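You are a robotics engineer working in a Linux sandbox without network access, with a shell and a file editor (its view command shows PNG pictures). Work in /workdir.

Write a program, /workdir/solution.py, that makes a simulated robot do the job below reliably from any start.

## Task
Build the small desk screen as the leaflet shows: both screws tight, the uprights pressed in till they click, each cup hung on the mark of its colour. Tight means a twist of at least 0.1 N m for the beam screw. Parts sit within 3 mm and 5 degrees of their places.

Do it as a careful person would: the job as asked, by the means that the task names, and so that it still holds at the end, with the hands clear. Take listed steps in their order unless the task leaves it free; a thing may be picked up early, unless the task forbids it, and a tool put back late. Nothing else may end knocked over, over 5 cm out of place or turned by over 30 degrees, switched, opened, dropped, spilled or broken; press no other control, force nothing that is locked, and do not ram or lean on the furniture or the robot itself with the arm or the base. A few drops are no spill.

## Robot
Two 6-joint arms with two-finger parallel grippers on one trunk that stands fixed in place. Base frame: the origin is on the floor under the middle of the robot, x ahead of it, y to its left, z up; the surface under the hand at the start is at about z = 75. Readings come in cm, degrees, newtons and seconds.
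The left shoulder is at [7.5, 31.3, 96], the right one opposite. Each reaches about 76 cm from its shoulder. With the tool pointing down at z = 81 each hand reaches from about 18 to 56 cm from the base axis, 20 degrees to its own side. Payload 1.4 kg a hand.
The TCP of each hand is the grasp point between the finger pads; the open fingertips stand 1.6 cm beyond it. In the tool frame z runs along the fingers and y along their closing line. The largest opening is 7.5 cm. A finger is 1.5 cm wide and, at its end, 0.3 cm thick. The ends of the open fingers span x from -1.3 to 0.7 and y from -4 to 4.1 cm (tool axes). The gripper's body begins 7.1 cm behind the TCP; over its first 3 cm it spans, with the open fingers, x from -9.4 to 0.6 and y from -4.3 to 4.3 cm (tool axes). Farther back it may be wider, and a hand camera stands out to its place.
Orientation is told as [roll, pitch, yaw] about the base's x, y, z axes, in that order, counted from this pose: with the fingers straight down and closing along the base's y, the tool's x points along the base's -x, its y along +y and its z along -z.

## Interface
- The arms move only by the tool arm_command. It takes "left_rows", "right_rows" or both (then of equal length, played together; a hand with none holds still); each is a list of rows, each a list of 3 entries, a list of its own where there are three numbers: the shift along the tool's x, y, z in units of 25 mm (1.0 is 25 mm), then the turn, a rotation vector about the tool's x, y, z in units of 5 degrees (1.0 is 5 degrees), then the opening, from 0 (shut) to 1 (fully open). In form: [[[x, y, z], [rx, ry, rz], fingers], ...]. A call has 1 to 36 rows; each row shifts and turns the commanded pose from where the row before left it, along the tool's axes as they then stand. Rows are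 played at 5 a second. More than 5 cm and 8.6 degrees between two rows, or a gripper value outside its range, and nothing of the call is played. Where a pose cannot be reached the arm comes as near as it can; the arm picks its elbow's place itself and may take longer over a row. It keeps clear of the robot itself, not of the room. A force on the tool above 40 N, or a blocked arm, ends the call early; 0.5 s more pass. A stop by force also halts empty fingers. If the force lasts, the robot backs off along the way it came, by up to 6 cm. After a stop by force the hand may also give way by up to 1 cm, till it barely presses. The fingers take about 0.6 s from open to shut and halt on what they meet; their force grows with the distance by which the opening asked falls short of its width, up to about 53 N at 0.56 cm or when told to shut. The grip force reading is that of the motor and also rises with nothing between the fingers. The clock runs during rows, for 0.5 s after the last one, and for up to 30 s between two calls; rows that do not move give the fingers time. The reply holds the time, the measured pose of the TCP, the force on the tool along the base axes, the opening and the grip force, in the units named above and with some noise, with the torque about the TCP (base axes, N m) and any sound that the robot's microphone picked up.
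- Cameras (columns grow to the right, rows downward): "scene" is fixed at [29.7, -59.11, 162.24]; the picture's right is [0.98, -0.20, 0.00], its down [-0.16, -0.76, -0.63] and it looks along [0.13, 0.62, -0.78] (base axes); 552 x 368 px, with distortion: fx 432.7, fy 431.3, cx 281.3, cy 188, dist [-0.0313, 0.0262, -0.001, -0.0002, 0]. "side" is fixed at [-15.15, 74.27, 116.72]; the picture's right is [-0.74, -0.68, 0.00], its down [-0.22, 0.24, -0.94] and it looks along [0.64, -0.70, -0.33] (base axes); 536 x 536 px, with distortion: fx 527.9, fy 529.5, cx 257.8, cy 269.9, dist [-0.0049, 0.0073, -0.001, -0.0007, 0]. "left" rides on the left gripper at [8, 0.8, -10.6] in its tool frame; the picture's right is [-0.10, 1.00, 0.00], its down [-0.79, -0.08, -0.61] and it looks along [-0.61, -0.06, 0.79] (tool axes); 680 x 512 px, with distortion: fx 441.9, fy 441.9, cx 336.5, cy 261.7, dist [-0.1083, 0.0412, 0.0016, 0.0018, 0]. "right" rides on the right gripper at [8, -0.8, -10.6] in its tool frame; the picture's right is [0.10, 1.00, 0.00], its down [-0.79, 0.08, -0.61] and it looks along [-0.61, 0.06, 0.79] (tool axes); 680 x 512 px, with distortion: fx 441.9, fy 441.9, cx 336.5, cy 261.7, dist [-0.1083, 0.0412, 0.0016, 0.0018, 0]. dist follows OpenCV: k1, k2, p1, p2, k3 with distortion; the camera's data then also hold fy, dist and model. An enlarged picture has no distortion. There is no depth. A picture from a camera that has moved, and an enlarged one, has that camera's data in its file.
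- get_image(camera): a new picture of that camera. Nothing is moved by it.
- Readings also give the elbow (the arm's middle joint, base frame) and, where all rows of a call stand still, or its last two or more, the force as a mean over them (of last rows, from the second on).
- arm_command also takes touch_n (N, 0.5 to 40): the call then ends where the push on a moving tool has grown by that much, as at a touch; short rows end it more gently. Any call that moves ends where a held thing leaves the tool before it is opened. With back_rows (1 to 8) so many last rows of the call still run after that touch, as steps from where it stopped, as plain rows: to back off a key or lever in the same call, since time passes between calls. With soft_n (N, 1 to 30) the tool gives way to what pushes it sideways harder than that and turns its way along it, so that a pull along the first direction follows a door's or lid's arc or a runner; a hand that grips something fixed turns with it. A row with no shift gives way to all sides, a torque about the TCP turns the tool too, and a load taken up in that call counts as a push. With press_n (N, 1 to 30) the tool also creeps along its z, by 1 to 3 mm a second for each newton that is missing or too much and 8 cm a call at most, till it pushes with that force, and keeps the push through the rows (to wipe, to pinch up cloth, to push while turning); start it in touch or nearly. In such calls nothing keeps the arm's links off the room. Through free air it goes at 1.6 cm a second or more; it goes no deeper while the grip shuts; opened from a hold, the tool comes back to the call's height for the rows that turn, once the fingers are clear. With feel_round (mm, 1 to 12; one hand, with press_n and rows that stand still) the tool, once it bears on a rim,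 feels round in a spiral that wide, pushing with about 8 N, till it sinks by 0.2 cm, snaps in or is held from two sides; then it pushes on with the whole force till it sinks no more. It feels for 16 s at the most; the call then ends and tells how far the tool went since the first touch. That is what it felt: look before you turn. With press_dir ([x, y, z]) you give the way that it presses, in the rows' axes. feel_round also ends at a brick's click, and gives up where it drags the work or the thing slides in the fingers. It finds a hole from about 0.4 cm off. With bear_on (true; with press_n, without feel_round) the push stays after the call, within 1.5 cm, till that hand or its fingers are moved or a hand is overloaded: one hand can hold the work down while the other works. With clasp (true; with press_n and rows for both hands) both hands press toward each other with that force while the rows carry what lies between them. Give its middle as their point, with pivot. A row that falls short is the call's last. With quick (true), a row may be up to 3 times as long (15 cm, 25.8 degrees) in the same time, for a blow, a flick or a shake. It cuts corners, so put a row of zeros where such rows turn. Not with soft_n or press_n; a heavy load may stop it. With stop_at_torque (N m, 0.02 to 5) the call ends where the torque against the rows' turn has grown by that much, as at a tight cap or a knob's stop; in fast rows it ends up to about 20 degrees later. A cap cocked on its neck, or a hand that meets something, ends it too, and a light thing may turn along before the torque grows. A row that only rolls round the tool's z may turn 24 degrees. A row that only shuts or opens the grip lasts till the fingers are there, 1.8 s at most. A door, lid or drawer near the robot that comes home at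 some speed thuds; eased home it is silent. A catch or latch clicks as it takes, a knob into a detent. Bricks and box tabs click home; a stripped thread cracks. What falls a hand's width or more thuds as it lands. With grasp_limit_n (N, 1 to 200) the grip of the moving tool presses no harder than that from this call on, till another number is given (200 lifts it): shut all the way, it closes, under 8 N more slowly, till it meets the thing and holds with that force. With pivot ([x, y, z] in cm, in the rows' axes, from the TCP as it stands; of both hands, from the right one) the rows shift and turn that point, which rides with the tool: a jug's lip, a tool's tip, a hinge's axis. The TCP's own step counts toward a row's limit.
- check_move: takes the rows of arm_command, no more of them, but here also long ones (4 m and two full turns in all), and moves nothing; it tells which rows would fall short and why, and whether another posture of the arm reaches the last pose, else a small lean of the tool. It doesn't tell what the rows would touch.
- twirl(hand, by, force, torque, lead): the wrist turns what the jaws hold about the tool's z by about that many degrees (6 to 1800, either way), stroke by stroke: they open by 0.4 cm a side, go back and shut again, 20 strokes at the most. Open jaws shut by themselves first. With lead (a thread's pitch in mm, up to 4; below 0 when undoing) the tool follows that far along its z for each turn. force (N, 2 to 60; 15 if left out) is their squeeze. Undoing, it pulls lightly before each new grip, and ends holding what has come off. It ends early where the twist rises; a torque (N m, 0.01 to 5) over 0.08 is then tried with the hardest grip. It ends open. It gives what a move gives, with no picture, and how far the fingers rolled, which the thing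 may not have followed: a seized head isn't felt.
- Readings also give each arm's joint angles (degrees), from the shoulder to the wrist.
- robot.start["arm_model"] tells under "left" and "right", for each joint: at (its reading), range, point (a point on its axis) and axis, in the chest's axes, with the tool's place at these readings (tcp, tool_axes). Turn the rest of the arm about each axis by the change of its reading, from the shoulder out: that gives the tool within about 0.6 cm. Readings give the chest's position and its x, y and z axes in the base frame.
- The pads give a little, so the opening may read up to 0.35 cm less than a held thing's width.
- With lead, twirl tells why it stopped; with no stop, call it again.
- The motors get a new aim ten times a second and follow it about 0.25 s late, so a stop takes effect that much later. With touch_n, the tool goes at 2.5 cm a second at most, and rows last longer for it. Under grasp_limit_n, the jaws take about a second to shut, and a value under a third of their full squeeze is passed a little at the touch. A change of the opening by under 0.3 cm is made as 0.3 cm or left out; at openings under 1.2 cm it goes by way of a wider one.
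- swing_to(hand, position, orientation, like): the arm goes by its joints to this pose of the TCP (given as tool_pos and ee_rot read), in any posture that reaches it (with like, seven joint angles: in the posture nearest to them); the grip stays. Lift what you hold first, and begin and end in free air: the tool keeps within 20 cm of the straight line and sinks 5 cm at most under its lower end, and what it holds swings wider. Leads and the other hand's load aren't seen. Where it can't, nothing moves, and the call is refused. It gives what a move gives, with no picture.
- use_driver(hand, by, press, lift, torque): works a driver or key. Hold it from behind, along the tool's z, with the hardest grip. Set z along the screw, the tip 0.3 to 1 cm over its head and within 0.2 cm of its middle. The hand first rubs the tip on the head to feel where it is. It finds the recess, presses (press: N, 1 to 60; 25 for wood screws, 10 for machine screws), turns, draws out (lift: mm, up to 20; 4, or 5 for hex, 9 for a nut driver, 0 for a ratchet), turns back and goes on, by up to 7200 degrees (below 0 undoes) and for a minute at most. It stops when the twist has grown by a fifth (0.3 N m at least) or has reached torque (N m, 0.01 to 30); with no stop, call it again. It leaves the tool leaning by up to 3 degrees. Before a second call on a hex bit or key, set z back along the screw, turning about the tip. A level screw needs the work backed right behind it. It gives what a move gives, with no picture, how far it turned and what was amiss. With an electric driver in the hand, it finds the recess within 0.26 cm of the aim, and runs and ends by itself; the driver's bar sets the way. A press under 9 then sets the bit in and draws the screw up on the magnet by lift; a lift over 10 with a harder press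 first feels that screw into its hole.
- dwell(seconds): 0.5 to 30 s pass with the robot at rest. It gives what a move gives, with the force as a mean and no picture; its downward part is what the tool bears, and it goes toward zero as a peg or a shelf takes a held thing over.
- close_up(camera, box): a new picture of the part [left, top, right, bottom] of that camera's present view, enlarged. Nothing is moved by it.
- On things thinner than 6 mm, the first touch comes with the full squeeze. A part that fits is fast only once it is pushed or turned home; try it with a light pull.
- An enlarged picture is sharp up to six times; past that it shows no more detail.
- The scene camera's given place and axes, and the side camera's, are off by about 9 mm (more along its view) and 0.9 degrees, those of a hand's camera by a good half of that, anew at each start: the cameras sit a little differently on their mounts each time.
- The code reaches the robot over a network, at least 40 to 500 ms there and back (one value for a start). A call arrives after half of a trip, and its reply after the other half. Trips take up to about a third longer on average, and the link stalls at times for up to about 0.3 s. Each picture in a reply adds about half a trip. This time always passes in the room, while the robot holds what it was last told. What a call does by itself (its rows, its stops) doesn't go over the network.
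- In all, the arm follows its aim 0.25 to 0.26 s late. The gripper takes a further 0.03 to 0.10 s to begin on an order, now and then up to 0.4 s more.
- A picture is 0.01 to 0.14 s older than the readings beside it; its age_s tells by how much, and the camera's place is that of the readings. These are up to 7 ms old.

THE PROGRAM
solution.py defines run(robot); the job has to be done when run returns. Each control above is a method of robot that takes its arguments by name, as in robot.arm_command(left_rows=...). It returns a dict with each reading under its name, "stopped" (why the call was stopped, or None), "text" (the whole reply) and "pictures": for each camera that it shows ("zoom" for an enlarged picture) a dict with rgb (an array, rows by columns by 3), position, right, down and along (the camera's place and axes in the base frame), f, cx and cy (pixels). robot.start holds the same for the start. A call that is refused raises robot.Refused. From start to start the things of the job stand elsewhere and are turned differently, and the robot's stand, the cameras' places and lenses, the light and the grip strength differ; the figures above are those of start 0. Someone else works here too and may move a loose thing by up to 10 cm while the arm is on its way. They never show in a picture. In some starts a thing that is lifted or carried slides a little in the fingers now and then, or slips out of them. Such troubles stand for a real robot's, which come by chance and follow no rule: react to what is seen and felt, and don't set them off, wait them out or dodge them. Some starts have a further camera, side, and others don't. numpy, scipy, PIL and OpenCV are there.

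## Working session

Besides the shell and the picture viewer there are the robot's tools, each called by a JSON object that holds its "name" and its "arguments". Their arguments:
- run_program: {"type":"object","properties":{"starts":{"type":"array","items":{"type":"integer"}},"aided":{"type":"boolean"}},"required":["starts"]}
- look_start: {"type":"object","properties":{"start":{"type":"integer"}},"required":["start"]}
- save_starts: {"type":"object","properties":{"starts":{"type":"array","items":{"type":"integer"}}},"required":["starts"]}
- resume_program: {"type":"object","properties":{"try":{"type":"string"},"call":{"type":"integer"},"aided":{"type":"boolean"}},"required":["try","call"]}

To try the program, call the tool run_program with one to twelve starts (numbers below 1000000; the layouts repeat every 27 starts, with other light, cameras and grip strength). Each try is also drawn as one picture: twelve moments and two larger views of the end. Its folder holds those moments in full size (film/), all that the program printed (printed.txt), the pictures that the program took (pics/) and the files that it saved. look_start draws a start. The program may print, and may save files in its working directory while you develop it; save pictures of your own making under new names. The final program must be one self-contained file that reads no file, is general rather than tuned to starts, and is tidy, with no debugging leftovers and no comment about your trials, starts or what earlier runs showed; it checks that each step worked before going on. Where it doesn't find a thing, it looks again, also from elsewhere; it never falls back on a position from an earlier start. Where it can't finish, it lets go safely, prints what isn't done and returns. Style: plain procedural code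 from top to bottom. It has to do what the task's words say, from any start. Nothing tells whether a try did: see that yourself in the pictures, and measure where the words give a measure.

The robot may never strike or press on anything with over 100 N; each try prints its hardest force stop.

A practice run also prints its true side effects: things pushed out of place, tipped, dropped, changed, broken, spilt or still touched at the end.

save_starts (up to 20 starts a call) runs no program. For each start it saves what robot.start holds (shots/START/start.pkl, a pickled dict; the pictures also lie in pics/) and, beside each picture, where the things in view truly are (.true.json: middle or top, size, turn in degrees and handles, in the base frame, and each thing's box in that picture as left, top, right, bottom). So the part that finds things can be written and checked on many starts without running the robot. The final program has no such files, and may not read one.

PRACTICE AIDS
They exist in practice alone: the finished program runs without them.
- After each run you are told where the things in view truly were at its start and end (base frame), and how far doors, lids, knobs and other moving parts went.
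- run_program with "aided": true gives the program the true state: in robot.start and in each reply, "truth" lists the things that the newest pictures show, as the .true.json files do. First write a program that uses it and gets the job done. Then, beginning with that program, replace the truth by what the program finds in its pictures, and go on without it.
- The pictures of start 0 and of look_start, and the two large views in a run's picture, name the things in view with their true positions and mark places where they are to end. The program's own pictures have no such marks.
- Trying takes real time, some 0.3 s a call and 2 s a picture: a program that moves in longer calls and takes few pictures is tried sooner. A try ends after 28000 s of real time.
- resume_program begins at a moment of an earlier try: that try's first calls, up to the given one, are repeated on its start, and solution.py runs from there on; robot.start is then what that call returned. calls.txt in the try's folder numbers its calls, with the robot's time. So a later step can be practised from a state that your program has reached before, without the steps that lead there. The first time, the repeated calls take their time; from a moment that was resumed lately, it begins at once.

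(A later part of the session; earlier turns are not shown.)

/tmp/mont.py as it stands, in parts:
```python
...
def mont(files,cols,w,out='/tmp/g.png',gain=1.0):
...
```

{"name": "run_program", "arguments": {"starts": [25,1030,1013,1045,1001,1006,1025,1026,1035,1054,1050,1016], "aided": true}}

```text
start 25: the program ran to its end; ended at 55 s after 25 calls; force stops 0; side effects: none; picture: runs/051_start25/film.png
truly, at the start (base frame, cm): screen foot middle [61.5, 7.0, 77.4], turned -90.0 degrees; round spacer middle [69.9, 31.0, 76.5], turned 149.0 degrees; round spacer middle [66.7, 39.8, 76.5], turned 175.0 degrees; short beam middle [41.7, -20.2, 76.2], turned -94.0 degrees; felt slat middle [36.7, 28.0, 77.8], turned -93.0 degrees; felt slat middle [40.5, 27.8, 77.8], turned -93.0 degrees; felt slat middle [32.9, 28.2, 77.8], turned -93.0 degrees; top rail middle [30.9, -10.1, 75.7], turned -97.0 degrees; pen cup middle [51.3, -10.2, 79.4], turned -101.0 degrees; clip cup middle [50.6, -25.2, 77.7], turned -93.0 degrees; note cup middle [50.1, -35.4, 78.4], turned -80.0 degrees; beam screw middle [49.6, 32.6, 77.2], turned -171.0 degrees; grooved upright middle [51.0, 42.4, 84.5], turned -81.0 degrees; beam screw middle [50.2, 28.6, 77.2], turned -171.0 degrees; grooved upright middle [52.0, 36.5, 84.5], turned -81.0 degrees; slat rest middle [36.7, 28.0, 76.0], turned -93.0 degrees
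truly, at the end (base frame, cm): screen foot middle [61.5, 7.0, 77.4], turned -90.0 degrees; round spacer middle [69.9, 31.0, 76.5], turned 149.0 degrees; round spacer middle [66.7, 39.8, 76.5], turned 175.0 degrees; short beam middle [41.7, -20.2, 76.2], turned -94.0 degrees; felt slat middle [36.7, 28.0, 77.8], turned -93.0 degrees; felt slat middle [40.5, 27.8, 77.8], turned -93.0 degrees; felt slat middle [32.9, 28.2, 77.8], turned -93.0 degrees; top rail middle [30.9, -10.1, 75.7], turned -97.0 degrees; pen cup middle [51.3, -10.2, 79.4], turned -101.0 degrees; clip cup middle [50.6, -25.2, 77.7], turned -93.0 degrees; note cup middle [50.1, -35.4, 78.4], turned -80.0 degrees; beam screw middle [49.6, 32.6, 77.2], turned -171.0 degrees; grooved upright middle [51.0, 42.4, 84.5], turned -81.0 degrees; beam screw middle [50.2, 28.6, 77.2], turned -171.0 degrees; grooved upright middle [52.0, 36.5, 84.5], turned -81.0 degrees; slat rest middle [36.7, 28.0, 76.0], turned -93.0 degrees

start 1030: the program ran to its end; ended at 74 s after 34 calls; force stops 0; side effects: none; picture: runs/051_start1030/film.png
truly, at the start (base frame, cm): screen foot middle [61.5, 7.0, 77.4], turned -90.0 degrees; round spacer middle [71.1, 33.2, 76.5], turned -178.0 degrees; round spacer middle [60.2, 36.7, 76.5], turned 161.0 degrees; short beam middle [41.7, -14.0, 76.2], turned -93.0 degrees; felt slat middle [34.3, 28.8, 77.8], turned -85.0 degrees; felt slat middle [38.1, 29.1, 77.8], turned -85.0 degrees; felt slat middle [30.5, 28.5, 77.8], turned -85.0 degrees; top rail middle [27.7, -11.8, 75.7], turned -90.0 degrees; pen cup middle [50.4, -11.6, 79.4], turned -80.0 degrees; clip cup middle [50.3, -20.8, 77.7], turned -109.0 degrees; note cup middle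 [50.4, -35.5, 78.4], turned -93.0 degrees; beam screw middle [48.5, 30.3, 77.2], turned 176.0 degrees; grooved upright middle [52.1, 39.5, 84.5], turned -94.0 degrees; beam screw middle [48.2, 26.3, 77.2], turned 176.0 degrees; grooved upright middle [51.7, 33.6, 84.5], turned -94.0 degrees; slat rest middle [34.3, 28.8, 76.0], turned -85.0 degrees
truly, at the end (base frame, cm): screen foot middle [61.5, 7.0, 77.4], turned -90.0 degrees; round spacer middle [71.1, 33.2, 76.5], turned -178.0 degrees; round spacer middle [60.2, 36.7, 76.5], turned 161.0 degrees; short beam middle [41.7, -14.0, 76.2], turned -93.0 degrees; felt slat middle [34.3, 28.8, 77.8], turned -85.0 degrees; felt slat middle [38.1, 29.1, 77.8], turned -85.0 degrees; felt slat middle [30.5, 28.5, 77.8], turned -85.0 degrees; top rail middle [27.7, -11.8, 75.7], turned -90.0 degrees; pen cup middle [50.4, -11.6, 79.4], turned -80.0 degrees; clip cup middle [50.3, -20.8, 77.7], turned -109.0 degrees; note cup middle [50.4, -35.5, 78.4], turned -93.0 degrees; beam screw middle [48.5, 30.3, 77.2], turned 176.0 degrees; grooved upright middle [52.1, 39.5, 84.5], turned -94.0 degrees; beam screw middle [48.2, 26.3, 77.2], turned 176.0 degrees; grooved upright middle [51.7, 33.6, 84.5], turned -94.0 degrees; fittings block middle [50.2, 33.4, 76.1], turned -94.0 degrees

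start 1013: the program ran to its end; ended at 81 s after 33 calls; force stops 0; side effects: none; picture: runs/051_start1013/film.png
truly, at the start (base frame, cm): screen foot middle [61.9, 8.7, 77.4], turned -91.0 degrees; round spacer middle [73.2, 26.6, 76.5], turned 160.0 degrees; round spacer middle [61.0, 40.1, 76.5], turned -153.0 degrees; short beam middle [41.8, -16.1, 76.2], turned -87.0 degrees; felt slat middle [32.5, 28.3, 77.8], turned -85.0 degrees; felt slat middle [36.2, 28.7, 77.8], turned -85.0 degrees; felt slat middle [28.7, 28.0, 77.8], turned -85.0 degrees; top rail middle [29.5, -11.3, 75.7], turned -89.0 degrees; pen cup middle [52.7, -13.6, 79.4], turned -87.0 degrees; clip cup middle [53.9, -22.1, 77.7], turned -106.0 degrees; note cup middle [57.2, -37.0, 78.4], turned -114.0 degrees; beam screw middle [49.5, 31.2, 77.2], turned -179.0 degrees; grooved upright middle [52.4, 40.7, 84.5], turned -89.0 degrees; beam screw middle [49.6, 27.2, 77.2], turned -179.0 degrees; grooved upright middle [52.5, 34.7, 84.5], turned -89.0 degrees; slat rest middle [32.5, 28.3, 76.0], turned -85.0 degrees
truly, at the end (base frame, cm): screen foot middle [61.9, 8.7, 77.4], turned -91.0 degrees; round spacer middle [73.2, 26.6, 76.5], turned 160.0 degrees; round spacer middle [61.0, 40.1, 76.5], turned -153.0 degrees; short beam middle [41.8, -16.1, 76.2], turned -87.0 degrees; felt slat middle [32.5, 28.3, 77.8], turned -85.0 degrees; felt slat middle [36.2, 28.7, 77.8], turned -85.0 degrees; felt slat middle [28.7, 28.0, 77.8], turned -85.0 degrees; top rail middle [29.5, -11.3, 75.7], turned -89.0 degrees; pen cup middle [52.7, -13.6, 79.4], turned -87.0 degrees; clip cup middle [53.9, -22.1, 77.7], turned -106.0 degrees; note cup middle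 [57.2, -37.0, 78.4], turned -114.0 degrees; beam screw middle [49.5, 31.2, 77.2], turned -179.0 degrees; grooved upright middle [52.4, 40.7, 84.5], turned -89.0 degrees; beam screw middle [49.6, 27.2, 77.2], turned -179.0 degrees; grooved upright middle [52.5, 34.7, 84.5], turned -89.0 degrees; slat rest middle [32.5, 28.3, 76.0], turned -85.0 degrees

start 1045: the program ran to its end; ended at 64 s after 28 calls; force stops 0; side effects: none; picture: runs/051_start1045/film.png
truly, at the start (base frame, cm): screen foot middle [61.9, 6.3, 77.4], turned -89.0 degrees; round spacer middle [65.4, 29.1, 76.5], turned 168.0 degrees; round spacer middle [72.6, 40.0, 76.5], turned 164.0 degrees; short beam middle [43.4, -9.4, 76.2], turned -89.0 degrees; felt slat middle [32.5, 26.2, 77.8], turned -89.0 degrees; felt slat middle [36.3, 26.3, 77.8], turned -89.0 degrees; felt slat middle [28.7, 26.1, 77.8], turned -89.0 degrees; top rail middle [32.8, -13.0, 75.7], turned -105.0 degrees; pen cup middle [50.7, -10.7, 79.4], turned -89.0 degrees; clip cup middle [51.5, -21.4, 77.7], turned -105.0 degrees; note cup middle [53.5, -30.9, 78.4], turned -108.0 degrees; beam screw middle [50.4, 31.2, 77.2], turned -172.0 degrees; grooved upright middle [52.1, 41.0, 84.5], turned -82.0 degrees; beam screw middle [51.0, 27.2, 77.2], turned -172.0 degrees; grooved upright middle [52.9, 35.1, 84.5], turned -82.0 degrees; slat rest middle [32.5, 26.2, 76.0], turned -89.0 degrees
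truly, at the end (base frame, cm): screen foot middle [61.9, 6.3, 77.4], turned -89.0 degrees; round spacer middle [65.4, 29.1, 76.5], turned 168.0 degrees; round spacer middle [72.6, 40.0, 76.5], turned 164.0 degrees; short beam middle [43.4, -9.4, 76.2], turned -89.0 degrees; felt slat middle [32.5, 26.2, 77.8], turned -89.0 degrees; felt slat middle [36.3, 26.3, 77.8], turned -89.0 degrees; felt slat middle [28.7, 26.1, 77.8], turned -89.0 degrees; top rail middle [32.8, -13.0, 75.7], turned -105.0 degrees; pen cup middle [50.7, -10.7, 79.4], turned -89.0 degrees; clip cup middle [51.5, -21.4, 77.7], turned -105.0 degrees; note cup middle [53.5, -30.9, 78.4], turned -108.0 degrees; beam screw middle [50.4, 31.2, 77.2], turned -172.0 degrees; grooved upright middle [52.1, 41.0, 84.5], turned -82.0 degrees; beam screw middle [51.0, 27.2, 77.2], turned -172.0 degrees; grooved upright middle [52.9, 35.1, 84.5], turned -82.0 degrees; slat rest middle [32.5, 26.2, 76.0], turned -89.0 degrees

start 1001: the program ran to its end; ended at 76 s after 28 calls; force stops 0; side effects: none; picture: runs/051_start1001/film.png
truly, at the start (base frame, cm): screen foot middle [61.5, 7.0, 77.4], turned -90.0 degrees; round spacer middle [72.6, 29.5, 76.5], turned -151.0 degrees; round spacer middle [59.9, 32.9, 76.5], turned 162.0 degrees; short beam middle [40.9, -20.2, 76.2], turned -86.0 degrees; felt slat middle [34.2, 32.0, 77.8], turned -83.0 degrees; felt slat middle [37.9, 32.5, 77.8], turned -83.0 degrees; felt slat middle [30.4, 31.6, 77.8], turned -83.0 degrees; top rail middle [32.9, -6.9, 75.7], turned -94.0 degrees; pen cup middle [50.9, -9.2, 79.4], turned -81.0 degrees; clip cup middle [51.2, -18.2, 77.7], turned -94.0 degrees; note cup middle [51.1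, -32.5, 78.4], turned -89.0 degrees; beam screw middle [49.5, 30.5, 77.2], turned 180.0 degrees; grooved upright middle [52.5, 40.0, 84.5], turned -90.0 degrees; beam screw middle [49.5, 26.5, 77.2], turned 180.0 degrees; grooved upright middle [52.5, 34.0, 84.5], turned -90.0 degrees; slat rest middle [34.2, 32.0, 76.0], turned -83.0 degrees
truly, at the end (base frame, cm): screen foot middle [61.5, 7.0, 77.4], turned -90.0 degrees; round spacer middle [72.6, 29.5, 76.5], turned -151.0 degrees; round spacer middle [59.9, 32.9, 76.5], turned 162.0 degrees; short beam middle [40.9, -20.2, 76.2], turned -86.0 degrees; felt slat middle [34.2, 32.0, 77.8], turned -83.0 degrees; felt slat middle [37.9, 32.5, 77.8], turned -83.0 degrees; felt slat middle [30.4, 31.6, 77.8], turned -83.0 degrees; top rail middle [32.9, -6.9, 75.7], turned -94.0 degrees; pen cup middle [50.9, -9.2, 79.4], turned -81.0 degrees; clip cup middle [51.2, -18.2, 77.7], turned -94.0 degrees; note cup middle [51.1, -32.5, 78.4], turned -89.0 degrees; beam screw middle [49.5, 30.5, 77.2], turned 180.0 degrees; grooved upright middle [52.5, 40.0, 84.5], turned -90.0 degrees; beam screw middle [49.5, 26.5, 77.2], turned 180.0 degrees; grooved upright middle [52.5, 34.0, 84.5], turned -90.0 degrees; fittings block middle [51.0, 33.8, 76.1], turned -90.0 degrees

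start 1006: the program ran to its end; ended at 65 s after 28 calls; force stops 0; side effects: none; picture: runs/051_start1006/film.png
truly, at the start (base frame, cm): screen foot middle [61.5, 7.0, 77.4], turned -90.0 degrees; round spacer middle [73.5, 24.2, 76.5], turned 179.0 degrees; round spacer middle [72.2, 41.3, 76.5], turned -168.0 degrees; short beam middle [43.4, -13.0, 76.2], turned -88.0 degrees; felt slat middle [37.9, 30.7, 77.8], turned -92.0 degrees; felt slat middle [41.7, 30.5, 77.8], turned -92.0 degrees; felt slat middle [34.1, 30.8, 77.8], turned -92.0 degrees; top rail middle [28.7, -10.3, 75.7], turned -109.0 degrees; pen cup middle [51.3, -13.9, 79.4], turned -88.0 degrees; clip cup middle [51.2, -20.9, 77.7], turned -92.0 degrees; note cup middle [52.8, -32.0, 78.4], turned -116.0 degrees; beam screw middle [48.8, 31.4, 77.2], turned -175.0 degrees; grooved upright middle [51.0, 41.2, 84.5], turned -85.0 degrees; beam screw middle [49.2, 27.4, 77.2], turned -175.0 degrees; grooved upright middle [51.5, 35.2, 84.5], turned -85.0 degrees; slat rest middle [37.9, 30.7, 76.0], turned -92.0 degrees
truly, at the end (base frame, cm): screen foot middle [61.5, 7.0, 77.4], turned -90.0 degrees; round spacer middle [73.5, 24.2, 76.5], turned 179.0 degrees; round spacer middle [72.2, 41.3, 76.5], turned -168.0 degrees; short beam middle [43.4, -13.0, 76.2], turned -88.0 degrees; felt slat middle [37.9, 30.7, 77.8], turned -92.0 degrees; felt slat middle [41.7, 30.5, 77.8], turned -92.0 degrees; felt slat middle [34.1, 30.8, 77.8], turned -92.0 degrees; top rail middle [28.7, -10.3, 75.7], turned -109.0 degrees; pen cup middle [51.3, -13.9, 79.4], turned -88.0 degrees; clip cup middle [51.2, -20.9, 77.7], turned -92.0 degrees; note cup middle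 [52.8, -32.0, 78.4], turned -116.0 degrees; beam screw middle [48.8, 31.4, 77.2], turned -175.0 degrees; grooved upright middle [51.0, 41.2, 84.5], turned -85.0 degrees; beam screw middle [49.2, 27.4, 77.2], turned -175.0 degrees; grooved upright middle [51.5, 35.2, 84.5], turned -85.0 degrees; fittings block middle [50.1, 34.8, 76.1], turned -85.0 degrees

start 1025: the program ran to its end; ended at 63 s after 27 calls; force stops 0; side effects: none; picture: runs/051_start1025/film.png
truly, at the start (base frame, cm): screen foot middle [61.5, 7.0, 77.4], turned -90.0 degrees; round spacer middle [75.2, 18.8, 76.5], turned -152.0 degrees; round spacer middle [73.0, 37.2, 76.5], turned -160.0 degrees; short beam middle [40.8, -11.5, 76.2], turned -90.0 degrees; felt slat middle [36.4, 26.8, 77.8], turned -79.0 degrees; felt slat middle [40.1, 27.5, 77.8], turned -79.0 degrees; felt slat middle [32.6, 26.0, 77.8], turned -79.0 degrees; top rail middle [33.4, -20.0, 75.7], turned -92.0 degrees; pen cup middle [48.8, -10.9, 79.4], turned -94.0 degrees; clip cup middle [53.6, -24.9, 77.7], turned -123.0 degrees; note cup middle [53.4, -33.8, 78.4], turned -97.0 degrees; beam screw middle [49.9, 32.8, 77.2], turned 174.0 degrees; grooved upright middle [53.9, 41.9, 84.5], turned -96.0 degrees; beam screw middle [49.4, 28.8, 77.2], turned 174.0 degrees; grooved upright middle [53.2, 35.9, 84.5], turned -96.0 degrees; slat rest middle [36.4, 26.8, 76.0], turned -79.0 degrees
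truly, at the end (base frame, cm): screen foot middle [61.5, 7.0, 77.4], turned -90.0 degrees; round spacer middle [75.2, 18.8, 76.5], turned -152.0 degrees; round spacer middle [73.0, 37.2, 76.5], turned -160.0 degrees; short beam middle [40.8, -11.5, 76.2], turned -90.0 degrees; felt slat middle [36.4, 26.8, 77.8], turned -79.0 degrees; felt slat middle [40.1, 27.5, 77.8], turned -79.0 degrees; felt slat middle [32.6, 26.0, 77.8], turned -79.0 degrees; top rail middle [33.4, -20.0, 75.7], turned -92.0 degrees; pen cup middle [48.8, -10.9, 79.4], turned -94.0 degrees; clip cup middle [53.6, -24.9, 77.7], turned -123.0 degrees; note cup middle [53.4, -33.8, 78.4], turned -97.0 degrees; beam screw middle [49.9, 32.8, 77.2], turned 174.0 degrees; grooved upright middle [53.9, 41.9, 84.5], turned -96.0 degrees; beam screw middle [49.4, 28.8, 77.2], turned 174.0 degrees; grooved upright middle [53.2, 35.9, 84.5], turned -96.0 degrees; slat rest middle [36.4, 26.8, 76.0], turned -79.0 degrees

start 1026: the program ran to its end; ended at 66 s after 28 calls; force stops 0; side effects: none; picture: runs/051_start1026/film.png
truly, at the start (base frame, cm): screen foot middle [61.5, 7.0, 77.4], turned -90.0 degrees; round spacer middle [72.6, 31.4, 76.5], turned -164.0 degrees; round spacer middle [63.0, 36.3, 76.5], turned -167.0 degrees; short beam middle [42.4, -13.1, 76.2], turned -84.0 degrees; felt slat middle [34.7, 29.9, 77.8], turned -92.0 degrees; felt slat middle [38.5, 29.8, 77.8], turned -92.0 degrees; felt slat middle [30.9, 30.0, 77.8], turned -92.0 degrees; top rail middle [33.5, -12.7, 75.7], turned -92.0 degrees; pen cup middle [53.1, -14.9, 79.4], turned -84.0 degrees; clip cup middle [52.9, -22.2, 77.7], turned -92.0 degrees; note cup middle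 [52.6, -33.1, 78.4], turned -83.0 degrees; beam screw middle [49.5, 32.5, 77.2], turned 172.0 degrees; grooved upright middle [53.9, 41.5, 84.5], turned -98.0 degrees; beam screw middle [49.0, 28.5, 77.2], turned 172.0 degrees; grooved upright middle [53.0, 35.5, 84.5], turned -98.0 degrees; slat rest middle [34.7, 29.9, 76.0], turned -92.0 degrees
truly, at the end (base frame, cm): screen foot middle [61.5, 7.0, 77.4], turned -90.0 degrees; round spacer middle [72.6, 31.4, 76.5], turned -164.0 degrees; round spacer middle [63.0, 36.3, 76.5], turned -167.0 degrees; short beam middle [42.4, -13.1, 76.2], turned -84.0 degrees; felt slat middle [34.7, 29.9, 77.8], turned -92.0 degrees; felt slat middle [38.5, 29.8, 77.8], turned -92.0 degrees; felt slat middle [30.9, 30.0, 77.8], turned -92.0 degrees; top rail middle [33.5, -12.7, 75.7], turned -92.0 degrees; pen cup middle [53.1, -14.9, 79.4], turned -84.0 degrees; clip cup middle [52.9, -22.2, 77.7], turned -92.0 degrees; note cup middle [52.6, -33.1, 78.4], turned -83.0 degrees; beam screw middle [49.5, 32.5, 77.2], turned 172.0 degrees; grooved upright middle [53.9, 41.5, 84.5], turned -98.0 degrees; beam screw middle [49.0, 28.5, 77.2], turned 172.0 degrees; grooved upright middle [53.0, 35.5, 84.5], turned -98.0 degrees; slat rest middle [34.7, 29.9, 76.0], turned -92.0 degrees

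start 1035: the program ran to its end; ended at 72 s after 28 calls; force stops 0; side effects: none; picture: runs/051_start1035/film.png
truly, at the start (base frame, cm): screen foot middle [62.0, 8.5, 77.4], turned -90.0 degrees; round spacer middle [63.3, 30.6, 76.5], turned -169.0 degrees; round spacer middle [51.4, 44.0, 76.5], turned 169.0 degrees; short beam middle [41.6, -20.5, 76.2], turned -87.0 degrees; felt slat middle [31.8, 26.7, 77.8], turned -111.0 degrees; felt slat middle [35.4, 25.4, 77.8], turned -111.0 degrees; felt slat middle [28.3, 28.1, 77.8], turned -111.0 degrees; top rail middle [33.2, -20.3, 75.7], turned -86.0 degrees; pen cup middle [51.7, -8.7, 79.4], turned -99.0 degrees; clip cup middle [52.2, -17.8, 77.7], turned -103.0 degrees; note cup middle [50.7, -35.5, 78.4], turned -93.0 degrees; beam screw middle [49.2, 26.7, 77.2], turned -180.0 degrees; grooved upright middle [52.1, 36.3, 84.5], turned -90.0 degrees; beam screw middle [49.2, 22.7, 77.2], turned -180.0 degrees; grooved upright middle [52.2, 30.3, 84.5], turned -90.0 degrees; slat rest middle [31.8, 26.7, 76.0], turned -111.0 degrees
truly, at the end (base frame, cm): screen foot middle [62.0, 8.5, 77.4], turned -90.0 degrees; round spacer middle [63.3, 30.6, 76.5], turned -169.0 degrees; round spacer middle [51.4, 44.0, 76.5], turned 169.0 degrees; short beam middle [41.6, -20.5, 76.2], turned -87.0 degrees; felt slat middle [31.8, 26.7, 77.8], turned -111.0 degrees; felt slat middle [35.4, 25.4, 77.8], turned -111.0 degrees; felt slat middle [28.3, 28.1, 77.8], turned -111.0 degrees; top rail middle [33.2, -20.3, 75.7], turned -86.0 degrees; pen cup middle [51.7, -8.7, 79.4], turned -99.0 degrees; clip cup middle [52.2, -17.8, 77.7], turned -103.0 degrees; note cup middle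 [50.7, -35.5, 78.4], turned -93.0 degrees; beam screw middle [49.2, 26.7, 77.2], turned -180.0 degrees; grooved upright middle [52.1, 36.3, 84.5], turned -90.0 degrees; beam screw middle [49.2, 22.7, 77.2], turned -180.0 degrees; grooved upright middle [52.2, 30.3, 84.5], turned -90.0 degrees; slat rest middle [31.8, 26.7, 76.0], turned -111.0 degrees

start 1054: the program ran to its end; ended at 64 s after 25 calls; force stops 0; side effects: none; picture: runs/051_start1054/film.png
truly, at the start (base frame, cm): screen foot middle [61.5, 7.0, 77.4], turned -90.0 degrees; round spacer middle [72.4, 26.9, 76.5], turned -145.0 degrees; round spacer middle [61.0, 28.6, 76.5], turned -175.0 degrees; short beam middle [40.6, -14.1, 76.2], turned -87.0 degrees; felt slat middle [33.6, 26.3, 77.8], turned -98.0 degrees; felt slat middle [37.4, 25.8, 77.8], turned -98.0 degrees; felt slat middle [29.8, 26.8, 77.8], turned -98.0 degrees; top rail middle [30.8, -11.2, 75.7], turned -103.0 degrees; pen cup middle [49.2, -10.2, 79.4], turned -74.0 degrees; clip cup middle [49.7, -20.4, 77.7], turned -70.0 degrees; note cup middle [53.5, -29.9, 78.4], turned -74.0 degrees; beam screw middle [48.8, 26.0, 77.2], turned 179.0 degrees; grooved upright middle [51.9, 35.5, 84.5], turned -91.0 degrees; beam screw middle [48.8, 22.0, 77.2], turned 179.0 degrees; grooved upright middle [51.8, 29.5, 84.5], turned -91.0 degrees; slat rest middle [33.6, 26.3, 76.0], turned -98.0 degrees
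truly, at the end (base frame, cm): screen foot middle [61.5, 7.0, 77.4], turned -90.0 degrees; round spacer middle [72.4, 26.9, 76.5], turned -145.0 degrees; round spacer middle [61.0, 28.6, 76.5], turned -175.0 degrees; short beam middle [40.6, -14.1, 76.2], turned -87.0 degrees; felt slat middle [33.6, 26.3, 77.8], turned -98.0 degrees; felt slat middle [37.4, 25.8, 77.8], turned -98.0 degrees; felt slat middle [29.8, 26.8, 77.8], turned -98.0 degrees; top rail middle [30.8, -11.2, 75.7], turned -103.0 degrees; pen cup middle [49.2, -10.2, 79.4], turned -74.0 degrees; clip cup middle [49.7, -20.4, 77.7], turned -70.0 degrees; note cup middle [53.5, -29.9, 78.4], turned -74.0 degrees; beam screw middle [48.8, 26.0, 77.2], turned 179.0 degrees; grooved upright middle [51.9, 35.5, 84.5], turned -91.0 degrees; beam screw middle [48.8, 22.0, 77.2], turned 179.0 degrees; grooved upright middle [51.8, 29.5, 84.5], turned -91.0 degrees; slat rest middle [33.6, 26.3, 76.0], turned -98.0 degrees

start 1050: the program ran to its end; ended at 104 s after 34 calls; force stops 0; side effects: none; picture: runs/051_start1050/film.png
truly, at the start (base frame, cm): screen foot middle [61.5, 7.0, 77.4], turned -90.0 degrees; round spacer middle [69.9, 34.0, 76.5], turned 159.0 degrees; round spacer middle [60.9, 38.7, 76.5], turned -173.0 degrees; short beam middle [42.4, -8.5, 76.2], turned -93.0 degrees; felt slat middle [37.2, 30.3, 77.8], turned -91.0 degrees; felt slat middle [41.0, 30.3, 77.8], turned -91.0 degrees; felt slat middle [33.4, 30.4, 77.8], turned -91.0 degrees; top rail middle [27.5, -6.6, 75.7], turned -78.0 degrees; pen cup middle [50.5, -13.4, 79.4], turned -84.0 degrees; clip cup middle [51.8, -22.4, 77.7], turned -88.0 degrees; note cup middle [53.5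, -32.1, 78.4], turned -101.0 degrees; grooved upright middle [50.8, 42.2, 84.5], turned -86.0 degrees; grooved upright middle [51.2, 36.2, 84.5], turned -86.0 degrees; slat rest middle [37.2, 30.3, 76.0], turned -91.0 degrees; fittings block middle [49.7, 35.9, 76.1], turned -86.0 degrees; cross screwdriver middle [62.7, -27.5, 76.5], turned -103.0 degrees
truly, at the end (base frame, cm): screen foot middle [61.5, 7.0, 77.4], turned -90.0 degrees; round spacer middle [69.9, 34.0, 76.5], turned 159.0 degrees; round spacer middle [60.9, 38.7, 76.5], turned -173.0 degrees; short beam middle [42.4, -8.5, 76.2], turned -93.0 degrees; felt slat middle [37.2, 30.3, 77.8], turned -91.0 degrees; felt slat middle [41.0, 30.3, 77.8], turned -91.0 degrees; felt slat middle [33.4, 30.4, 77.8], turned -91.0 degrees; top rail middle [27.5, -6.6, 75.7], turned -78.0 degrees; pen cup middle [50.5, -13.4, 79.4], turned -84.0 degrees; clip cup middle [51.8, -22.4, 77.7], turned -88.0 degrees; note cup middle [53.5, -32.1, 78.4], turned -101.0 degrees; beam screw middle [48.5, 32.5, 77.2], turned -176.0 degrees; grooved upright middle [50.8, 42.2, 84.5], turned -86.0 degrees; beam screw middle [48.8, 28.5, 77.2], turned -176.0 degrees; grooved upright middle [51.2, 36.2, 84.5], turned -86.0 degrees; slat rest middle [37.2, 30.3, 76.0], turned -91.0 degrees

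start 1016: the program ran to its end; ended at 80 s after 30 calls; force stops 0; side effects: none; picture: runs/051_start1016/film.png
truly, at the start (base frame, cm): screen foot middle [61.4, 5.8, 77.4], turned -90.0 degrees; round spacer middle [64.2, 30.8, 76.5], turned 153.0 degrees; round spacer middle [68.7, 42.3, 76.5], turned -156.0 degrees; short beam middle [41.3, -18.4, 76.2], turned -89.0 degrees; felt slat middle [30.6, 27.1, 77.8], turned -109.0 degrees; felt slat middle [34.2, 25.9, 77.8], turned -109.0 degrees; felt slat middle [27.0, 28.4, 77.8], turned -109.0 degrees; top rail middle [28.8, -13.9, 75.7], turned -73.0 degrees; pen cup middle [50.7, -4.4, 79.4], turned -117.0 degrees; clip cup middle [49.2, -14.7, 77.7], turned -108.0 degrees; note cup middle [54.2, -32.9, 78.4], turned -82.0 degrees; beam screw middle [49.6, 31.3, 77.2], turned 177.0 degrees; grooved upright middle [53.2, 40.6, 84.5], turned -93.0 degrees; beam screw middle [49.4, 27.3, 77.2], turned 177.0 degrees; grooved upright middle [52.8, 34.6, 84.5], turned -93.0 degrees; slat rest middle [30.6, 27.1, 76.0], turned -109.0 degrees
truly, at the end (base frame, cm): screen foot middle [61.4, 5.8, 77.4], turned -90.0 degrees; round spacer middle [64.2, 30.8, 76.5], turned 153.0 degrees; round spacer middle [68.7, 42.3, 76.5], turned -156.0 degrees; short beam middle [41.3, -18.4, 76.2], turned -89.0 degrees; felt slat middle [30.6, 27.1, 77.8], turned -109.0 degrees; felt slat middle [34.2, 25.9, 77.8], turned -109.0 degrees; felt slat middle [27.0, 28.4, 77.8], turned -109.0 degrees; top rail middle [28.8, -13.9, 75.7], turned -73.0 degrees; pen cup middle [50.7, -4.4, 79.4], turned -117.0 degrees; clip cup middle [49.2, -14.7, 77.7], turned -108.0 degrees; note cup middle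 [54.2, -32.9, 78.4], turned -82.0 degrees; beam screw middle [49.6, 31.3, 77.2], turned 177.0 degrees; grooved upright middle [53.2, 40.6, 84.5], turned -93.0 degrees; beam screw middle [49.4, 27.3, 77.2], turned 177.0 degrees; grooved upright middle [52.8, 34.6, 84.5], turned -93.0 degrees; fittings block middle [51.3, 34.5, 76.1], turned -93.0 degrees
```

```bash
cd /workdir; for d in runs/051_*; do echo == $d; grep RESULT $d/trace.txt | cut -c1-620; done; echo; for d in runs/051_*; do grep -h "discover" $d/trace.txt | awk '/ True /' | python3 -c "
import sys,re
out=[]
for l in sys.stdin:
    m=re.search(r'discover (.*?) \[.*\] \S+ \S+ (\d+) share (\S+) colour (\S+) True \S+ merit (\S+)',l)
    if m and float(m[3])>0.8 and float(m[4])<0.45: out.append(f'{m[1]}:{m[2]}/{m[3]}/{m[4]}')
print('$d',out)"; done
```

```text
== runs/051_start1001
RESULT True (group) ((foot [-0.23 0.32 -0.00] 0.30 0) (rail [-0.17 0.20 0.00] 0.27 0) (pen [-0.24 0.28 0.00] 0.42 0) (beam [-0.14 0.24 -0.00] -0.21 0) (clip [-0.13 0.30 -0.00] 0.29 0) (note [-0.08 0.24 -0.00] 0.77 0) (spacer 1 [-0.36 0.31 -0.00] -0.00 0) (teal slat [-0.34 0.22 -0.00] -0.03 0) (beige slat [-0.31 0.25 0.00] -0.02 0) (brown slat [-0.37 0.27 -0.00] 0.04 0) (spacer 2 [-0.37 0.29 -0.00] 0.00 0) (block [-0.34 0.23 -0.00] 0.20 0) (screw 1 [-0.32 0.27 -0.00] 0.00 0) (screw 2 [-0.33 0.27 -0.00] 0.00 0) (upright 1 [-0.34 0.30 0.05] 0.20 0) (upright 2 [-0.37 0.30 0.05] 0.20 0))
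== runs/051_start1006
RESULT True (group) ((foot [-0.40 -0.21 -0.00] -0.11 0) (beam [-0.49 -0.20 -0.00] 0.28 0) (rail [-0.45 -0.13 -0.00] -0.48 0) (pen [-0.45 -0.24 0.01] 0.43 0) (beige slat [-4.52 -38.48 0.00] -17.52 0) (clip [-0.47 -0.15 0.00] -0.54 0) (note [-0.55 -0.15 -0.00] -0.45 0) (spacer 1 [-0.35 -0.21 -0.00] 0.00 0) (teal slat [-0.35 -0.09 -0.00] -0.19 0) (brown slat [-0.36 -0.14 0.00] -0.20 0) (spacer 2 [-0.42 -0.24 -0.00] 0.00 0) (block [-0.38 -0.16 -0.00] -0.04 0) (screw 1 [-0.35 -0.12 -0.00] -0.00 0) (screw 2 [-0.30 -0.14 0.00] -0.00 0) (upright 1 [-0.31 -0.17 0.05] -0.04 0) (upright 2 [-0.33 -0.20 0.05] -0.04 0))
== runs/051_start1013
RESULT True (group) ((foot [-0.23 0.11 -0.00] -0.02 0) (beam [-0.28 0.09 -0.00] 0.08 0) (rail [-0.25 0.03 0.01] 0.28 0) (pen [-0.28 0.01 0.00] 0.60 0) (clip [-0.30 0.04 0.00] -0.22 0) (note [-0.33 0.04 -0.00] 0.11 0) (spacer 1 [-0.19 0.12 0.00] -0.00 0) (spacer 2 [-0.26 0.06 -0.00] 0.00 0) (beige slat [-0.20 0.08 0.00] 0.31 0) (teal slat [-0.24 0.09 -0.00] 0.36 0) (brown slat [-0.31 0.15 0.00] 0.26 0) (screw 1 [-0.27 0.03 -0.00] 0.00 0) (screw 2 [-0.21 0.03 -0.00] 0.00 0) (upright 1 [-0.25 0.08 0.05] -0.42 0) (upright 2 [-0.21 0.08 0.05] -0.42 0))
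== runs/051_start1016
RESULT True (group) ((foot [-0.41 0.15 -0.00] 0.30 0) (beam [-0.31 0.04 -0.00] 0.02 0) (rail [-0.32 0.05 0.01] 0.22 0) (pen [-0.37 0.03 -0.00] 0.03 0) (clip [-0.31 0.09 0.00] 0.23 0) (note [-0.28 0.06 -0.00] -0.06 0) (spacer 1 [-0.40 0.13 -0.00] 0.00 0) (beige slat [-0.39 0.07 0.00] 0.24 0) (brown slat [-0.37 0.08 -0.00] 0.25 0) (teal slat [-0.36 0.01 0.00] 0.22 0) (spacer 2 [-0.36 0.14 -0.00] 0.00 0) (block [-0.41 0.05 -0.00] -0.05 0) (screw 1 [-0.39 0.08 -0.00] 0.00 0) (screw 2 [-0.38 0.08 -0.00] 0.00 0) (upright 1 [-0.40 0.13 0.05] -0.05 0) (upright 2 [-0.48 0.12 0.05] -0.05 0))
== runs/051_start1025
RESULT True (group) ((foot [-0.19 -0.25 -0.00] -0.22 0) (pen [-0.28 -0.21 0.00] 0.51 0) (spacer 1 [-0.15 -0.29 0.00] -0.00 0) (rail [-0.33 -0.18 0.00] 0.25 0) (clip [-0.36 -0.25 -0.00] -0.11 0) (spacer 2 [-0.02 -0.26 0.00] 0.00 0) (note [-0.38 -0.22 -0.00] -0.20 0) (teal slat [-0.10 -0.06 0.00] 0.12 0) (beige slat [-0.15 -0.08 -0.00] 0.11 0) (brown slat [-0.17 -0.11 0.00] 0.14 0) (beam [-0.26 -0.18 0.00] 0.23 0) (screw 1 [-0.15 -0.12 0.00] -0.00 0) (screw 2 [-0.18 -0.15 0.00] -0.00 0) (upright 1 [-0.08 -0.11 0.05] -0.80 0) (upright 2 [-0.07 -0.15 0.05] -0.80 0))
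== runs/051_start1026
RESULT True (group) ((foot [0.19 -0.49 -0.00] -0.30 0) (beam [0.04 -0.42 -0.01] -0.49 0) (rail [0.05 -0.35 0.01] -0.52 0) (pen [0.06 -0.42 0.01] 0.48 0) (clip [-0.02 -0.39 -0.00] -0.38 0) (note [-0.05 -0.44 -0.00] -0.16 0) (spacer 1 [0.33 -0.54 -0.00] 0.00 0) (beige slat [0.27 -0.39 0.00] 0.08 0) (spacer 2 [0.33 -0.44 -0.00] -0.00 0) (teal slat [0.27 -0.30 -0.00] 0.12 0) (brown slat [0.28 -0.32 0.00] 0.13 0) (screw 1 [0.26 -0.39 0.00] 0.00 0) (screw 2 [0.36 -0.43 0.00] 0.00 0) (upright 1 [0.35 -0.40 0.05] -0.57 0) (upright 2 [0.34 -0.47 0.05] -0.57 0))
== runs/051_start1030
RESULT True (group) ((foot [-0.22 -0.98 -0.00] -0.54 0) (beam [-0.51 -0.77 -0.00] -0.67 0) (rail [-0.46 -0.65 0.00] -0.35 0) (pen [-0.47 -0.90 0.00] -0.97 0) (note [-0.75 -0.94 0.00] -0.62 0) (spacer 1 [0.17 -1.12 0.00] -0.00 0) (clip [-0.62 -0.86 0.00] -0.76 0) (teal slat [-0.04 -0.60 0.00] -0.89 0) (brown slat [-0.07 -0.59 0.00] -0.95 0) (beige slat [-0.08 -0.64 -0.00] -0.96 0) (spacer 2 [0.15 -0.99 -0.00] -0.00 0) (block [0.02 -0.82 -0.00] -0.87 0) (screw 1 [-0.09 -0.82 -0.00] -0.00 0) (screw 2 [-0.05 -0.84 -0.00] -0.00 0) (upright 1 [0.04 -0.88 0.05] -0.87 0) (upright 2 [0.15 -0.81 0.05] -0.87 0))
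== runs/051_start1035
RESULT True (group) ((foot [-0.75 -0.24 0.00] -0.08 0) (rail [-0.79 -0.25 0.00] -0.06 0) (pen [-0.71 -0.20 -0.00] 0.75 0) (spacer 1 [-0.70 -0.18 0.00] 0.00 0) (beam [-0.80 -0.26 -0.00] -0.16 0) (clip [-0.70 -0.27 -0.00] 0.27 0) (note [-0.72 -0.21 -0.00] -0.36 0) (spacer 2 [-0.67 -0.23 -0.00] 0.00 0) (beige slat [-0.74 -0.23 -0.00] -0.10 0) (teal slat [-0.69 -0.19 0.00] -0.10 0) (brown slat [-0.64 -0.15 -0.00] -0.08 0) (screw 1 [-0.70 -0.18 0.00] 0.00 0) (screw 2 [-0.71 -0.18 0.00] 0.00 0) (upright 1 [-0.72 -0.26 0.05] 0.18 0) (upright 2 [-0.64 -0.26 0.05] 0.18 0))
== runs/051_start1045
RESULT True (group) ((foot [-0.34 -0.48 -0.00] -0.86 0) (rail [-0.47 -0.35 0.00] -0.18 0) (pen [-0.48 -0.44 0.00] 0.03 0) (clip [-0.51 -0.46 0.00] -0.13 0) (spacer 1 [-0.18 -0.53 -0.00] 0.00 0) (beam [-0.45 -0.37 -0.00] -0.62 0) (note [-0.62 -0.46 -0.00] -0.37 0) (spacer 2 [-0.08 -0.53 -0.00] -0.00 0) (beige slat [-0.11 -0.23 -0.00] -0.39 0) (brown slat [-0.16 -0.17 -0.00] -0.13 0) (teal slat [-0.18 -0.21 -0.00] 0.04 0) (screw 1 [-0.19 -0.41 -0.00] 0.00 0) (screw 2 [-0.12 -0.45 -0.00] 0.00 0) (upright 1 [-0.12 -0.46 0.05] -0.33 0) (upright 2 [-0.12 -0.41 0.05] -0.33 0))
== runs/051_start1050
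RESULT True (group) ((foot [-0.68 0.70 -0.01] 0.38 0) (rail [-0.61 0.41 0.00] 0.08 0) (beam [-0.60 0.53 -0.00] 0.75 0) (pen [-0.61 0.56 0.01] 1.02 0) (spacer 1 [-0.89 0.75 0.00] -0.00 0) (clip [-0.53 0.58 0.00] 0.42 0) (note [-0.49 0.56 -0.00] 0.76 0) (teal slat [-0.87 0.58 -0.00] 0.44 0) (beige slat [-0.86 0.54 -0.00] 0.50 0) (brown slat [-0.86 0.66 -0.00] 0.48 0) (spacer 2 [-0.91 0.72 -0.00] 0.00 0) (screw 1 [-0.84 0.60 -0.00] 0.00 0) (screw 2 [-0.86 0.59 -0.00] 0.00 0) (upright 1 [-0.84 0.63 0.05] 0.48 0) (upright 2 [-0.91 0.61 0.05] 0.48 0))
== runs/051_start1054
RESULT True (group) ((foot [-0.04 -0.17 -0.00] -0.04 0) (beam [-0.09 -0.18 -0.00] -0.35 0) (rail [-0.03 -0.11 0.00] 0.20 0) (pen [-0.02 -0.19 0.00] -0.43 0) (clip [-0.11 -0.21 0.00] -0.43 0) (spacer 1 [0.03 -0.20 0.00] 0.00 0) (note [-0.13 -0.21 -0.00] 0.09 0) (spacer 2 [0.00 -0.15 -0.00] 0.00 0) (teal slat [0.02 -0.17 -0.00] 0.22 0) (beige slat [-0.06 -0.19 -0.00] 0.19 0) (brown slat [-0.01 -0.17 0.00] 0.22 0) (screw 1 [-0.06 -0.15 -0.00] 0.00 0) (screw 2 [-0.02 -0.15 -0.00] 0.00 0) (upright 1 [0.02 -0.16 0.05] 0.38 0) (upright 2 [-0.02 -0.16 0.05] 0.38 0))
== runs/051_start25
RESULT True (group) ((foot [-0.10 0.09 -0.00] -0.10 0) (rail [-0.12 0.11 0.00] -0.52 0) (pen [-0.12 0.13 0.00] -0.03 0) (spacer 1 [0.08 0.06 -0.00] -0.00 0) (beam [-0.20 0.06 -0.00] 0.32 0) (clip [-0.10 0.11 0.00] -0.13 0) (note [-0.17 0.10 -0.00] -0.12 0) (spacer 2 [0.03 0.11 -0.00] 0.00 0) (teal slat [-0.03 0.18 0.00] -0.02 0) (beige slat [-0.04 0.21 -0.00] 0.05 0) (brown slat [-0.03 0.15 -0.00] 0.08 0) (screw 1 [0.01 0.14 -0.00] -0.00 0) (screw 2 [-0.02 0.09 -0.00] -0.00 0) (upright 1 [-0.01 0.14 0.05] 0.09 0) (upright 2 [0.04 0.16 0.05] 0.09 0))

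runs/051_start1001 ['foot:210/0.91/0.07']
runs/051_start1006 ['foot:208/0.93/0.07', 'note:88/0.86/0.40', 'group:382/0.86/0.35']
runs/051_start1013 ['foot:208/0.87/0.08', 'beam:105/0.99/0.26', 'beige slat:169/0.95/0.42', 'brown slat:200/0.93/0.25', 'brown slat:138/0.95/0.31']
runs/051_start1016 ['foot:212/0.92/0.07']
runs/051_start1025 ['foot:209/0.92/0.07']
runs/051_start1026 ['foot:211/0.94/0.07', 'brown slat:100/0.82/0.00']
runs/051_start1030 ['foot:209/0.91/0.10', 'note:148/0.92/0.44', 'teal slat:114/0.83/0.06', 'beige slat:80/0.94/0.03']
runs/051_start1035 ['foot:212/0.93/0.07']
runs/051_start1045 ['foot:211/0.90/0.07']
runs/051_start1050 ['foot:210/0.90/0.07']
runs/051_start1054 ['foot:202/0.93/0.07']
runs/051_start25 ['foot:208/0.93/0.06', 'clip:98/0.82/0.41', 'brown slat:204/0.98/0.42']
```

```bash
cd /workdir && grep -E "beige|SHOW|rail" runs/051_start1006/trace.txt | cut -c1-200 | head -50; cd dev; python3 -c "
import mont,glob
fs=sorted(glob.glob('/workdir/runs/051_start1006/ov_*.jpg'));mont.mont(fs[:4],2,680)"
```

```text
   likely rail 0.72 ([28.83 -10.35 -109.27])
   discover rail [28.83 -10.35] -109.27 0.00 113 share 1.00 colour 0.63 True 0.16 merit 1.00
   likely beige slat 0.26 ([29.78 -9.65 70.93] [21.52 -20.41 89.65] [36.25 5.03 -110.55])
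   discover beige slat [29.78 -9.65] 70.93 0.00 79 share 0.77 colour 0.47 True 5.09 merit 0.75
   discover beige slat [21.52 -20.41] 89.65 0.00 98 share 0.42 colour 0.07 False 1.68 merit 0.24
   discover beige slat [36.25 5.03] -110.55 0.00 70 share 0.66 colour 0.00 False 7.24 merit 0.33
  SHOW 11 left 1 t 16.20
   follow right rail 65 0.83 0.89 [-0.05 0.02 -0.08 0.07 0.08 -0.02] 
   follow right beige slat 70 0.10 0.14 [-0.01 0.01 0.00 -0.02 0.01 -0.02] REJECT
  SHOW 15 right 1 t 32.00
   follow left rail 20 0.96 0.15 [0.01 -0.00 0.01 -0.01 -0.00 0.01] 
   follow left beige slat 21 0.34 0.02 [0.01 0.00 -0.00 -0.00 0.00 0.00] REJECT
  SHOW 18 left 1 t 40.60
   follow right rail 56 0.99 0.44 [-0.01 0.01 -0.03 0.04 0.01 -0.02] 
   follow right beige slat 70 0.31 0.04 [-0.02 -0.00 -0.00 -0.01 0.00 -0.01] REJECT
  SHOW 21 right 1 t 47.50
   follow left rail 50 0.94 0.07 [-0.01 -0.02 0.01 0.01 0.00 -0.01] 
   follow left beige slat 45 0.14 0.19 [-0.05 0.00 0.00 0.00 0.00 0.01] REJECT
  SHOW 24 left 1 t 55.10
  SHOW 27 left 1 t 64.30
RESULT True (group) ((foot [-0.40 -0.21 -0.00] -0.11 0) (beam [-0.49 -0.20 -0.00] 0.28 0) (rail [-0.45 -0.13 -0.00] -0.48 0) (pen [-0.45 -0.24 0.01] 0.43 0) (beige slat [-4.52 -38.48 0.00] -17.52 0) (
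```

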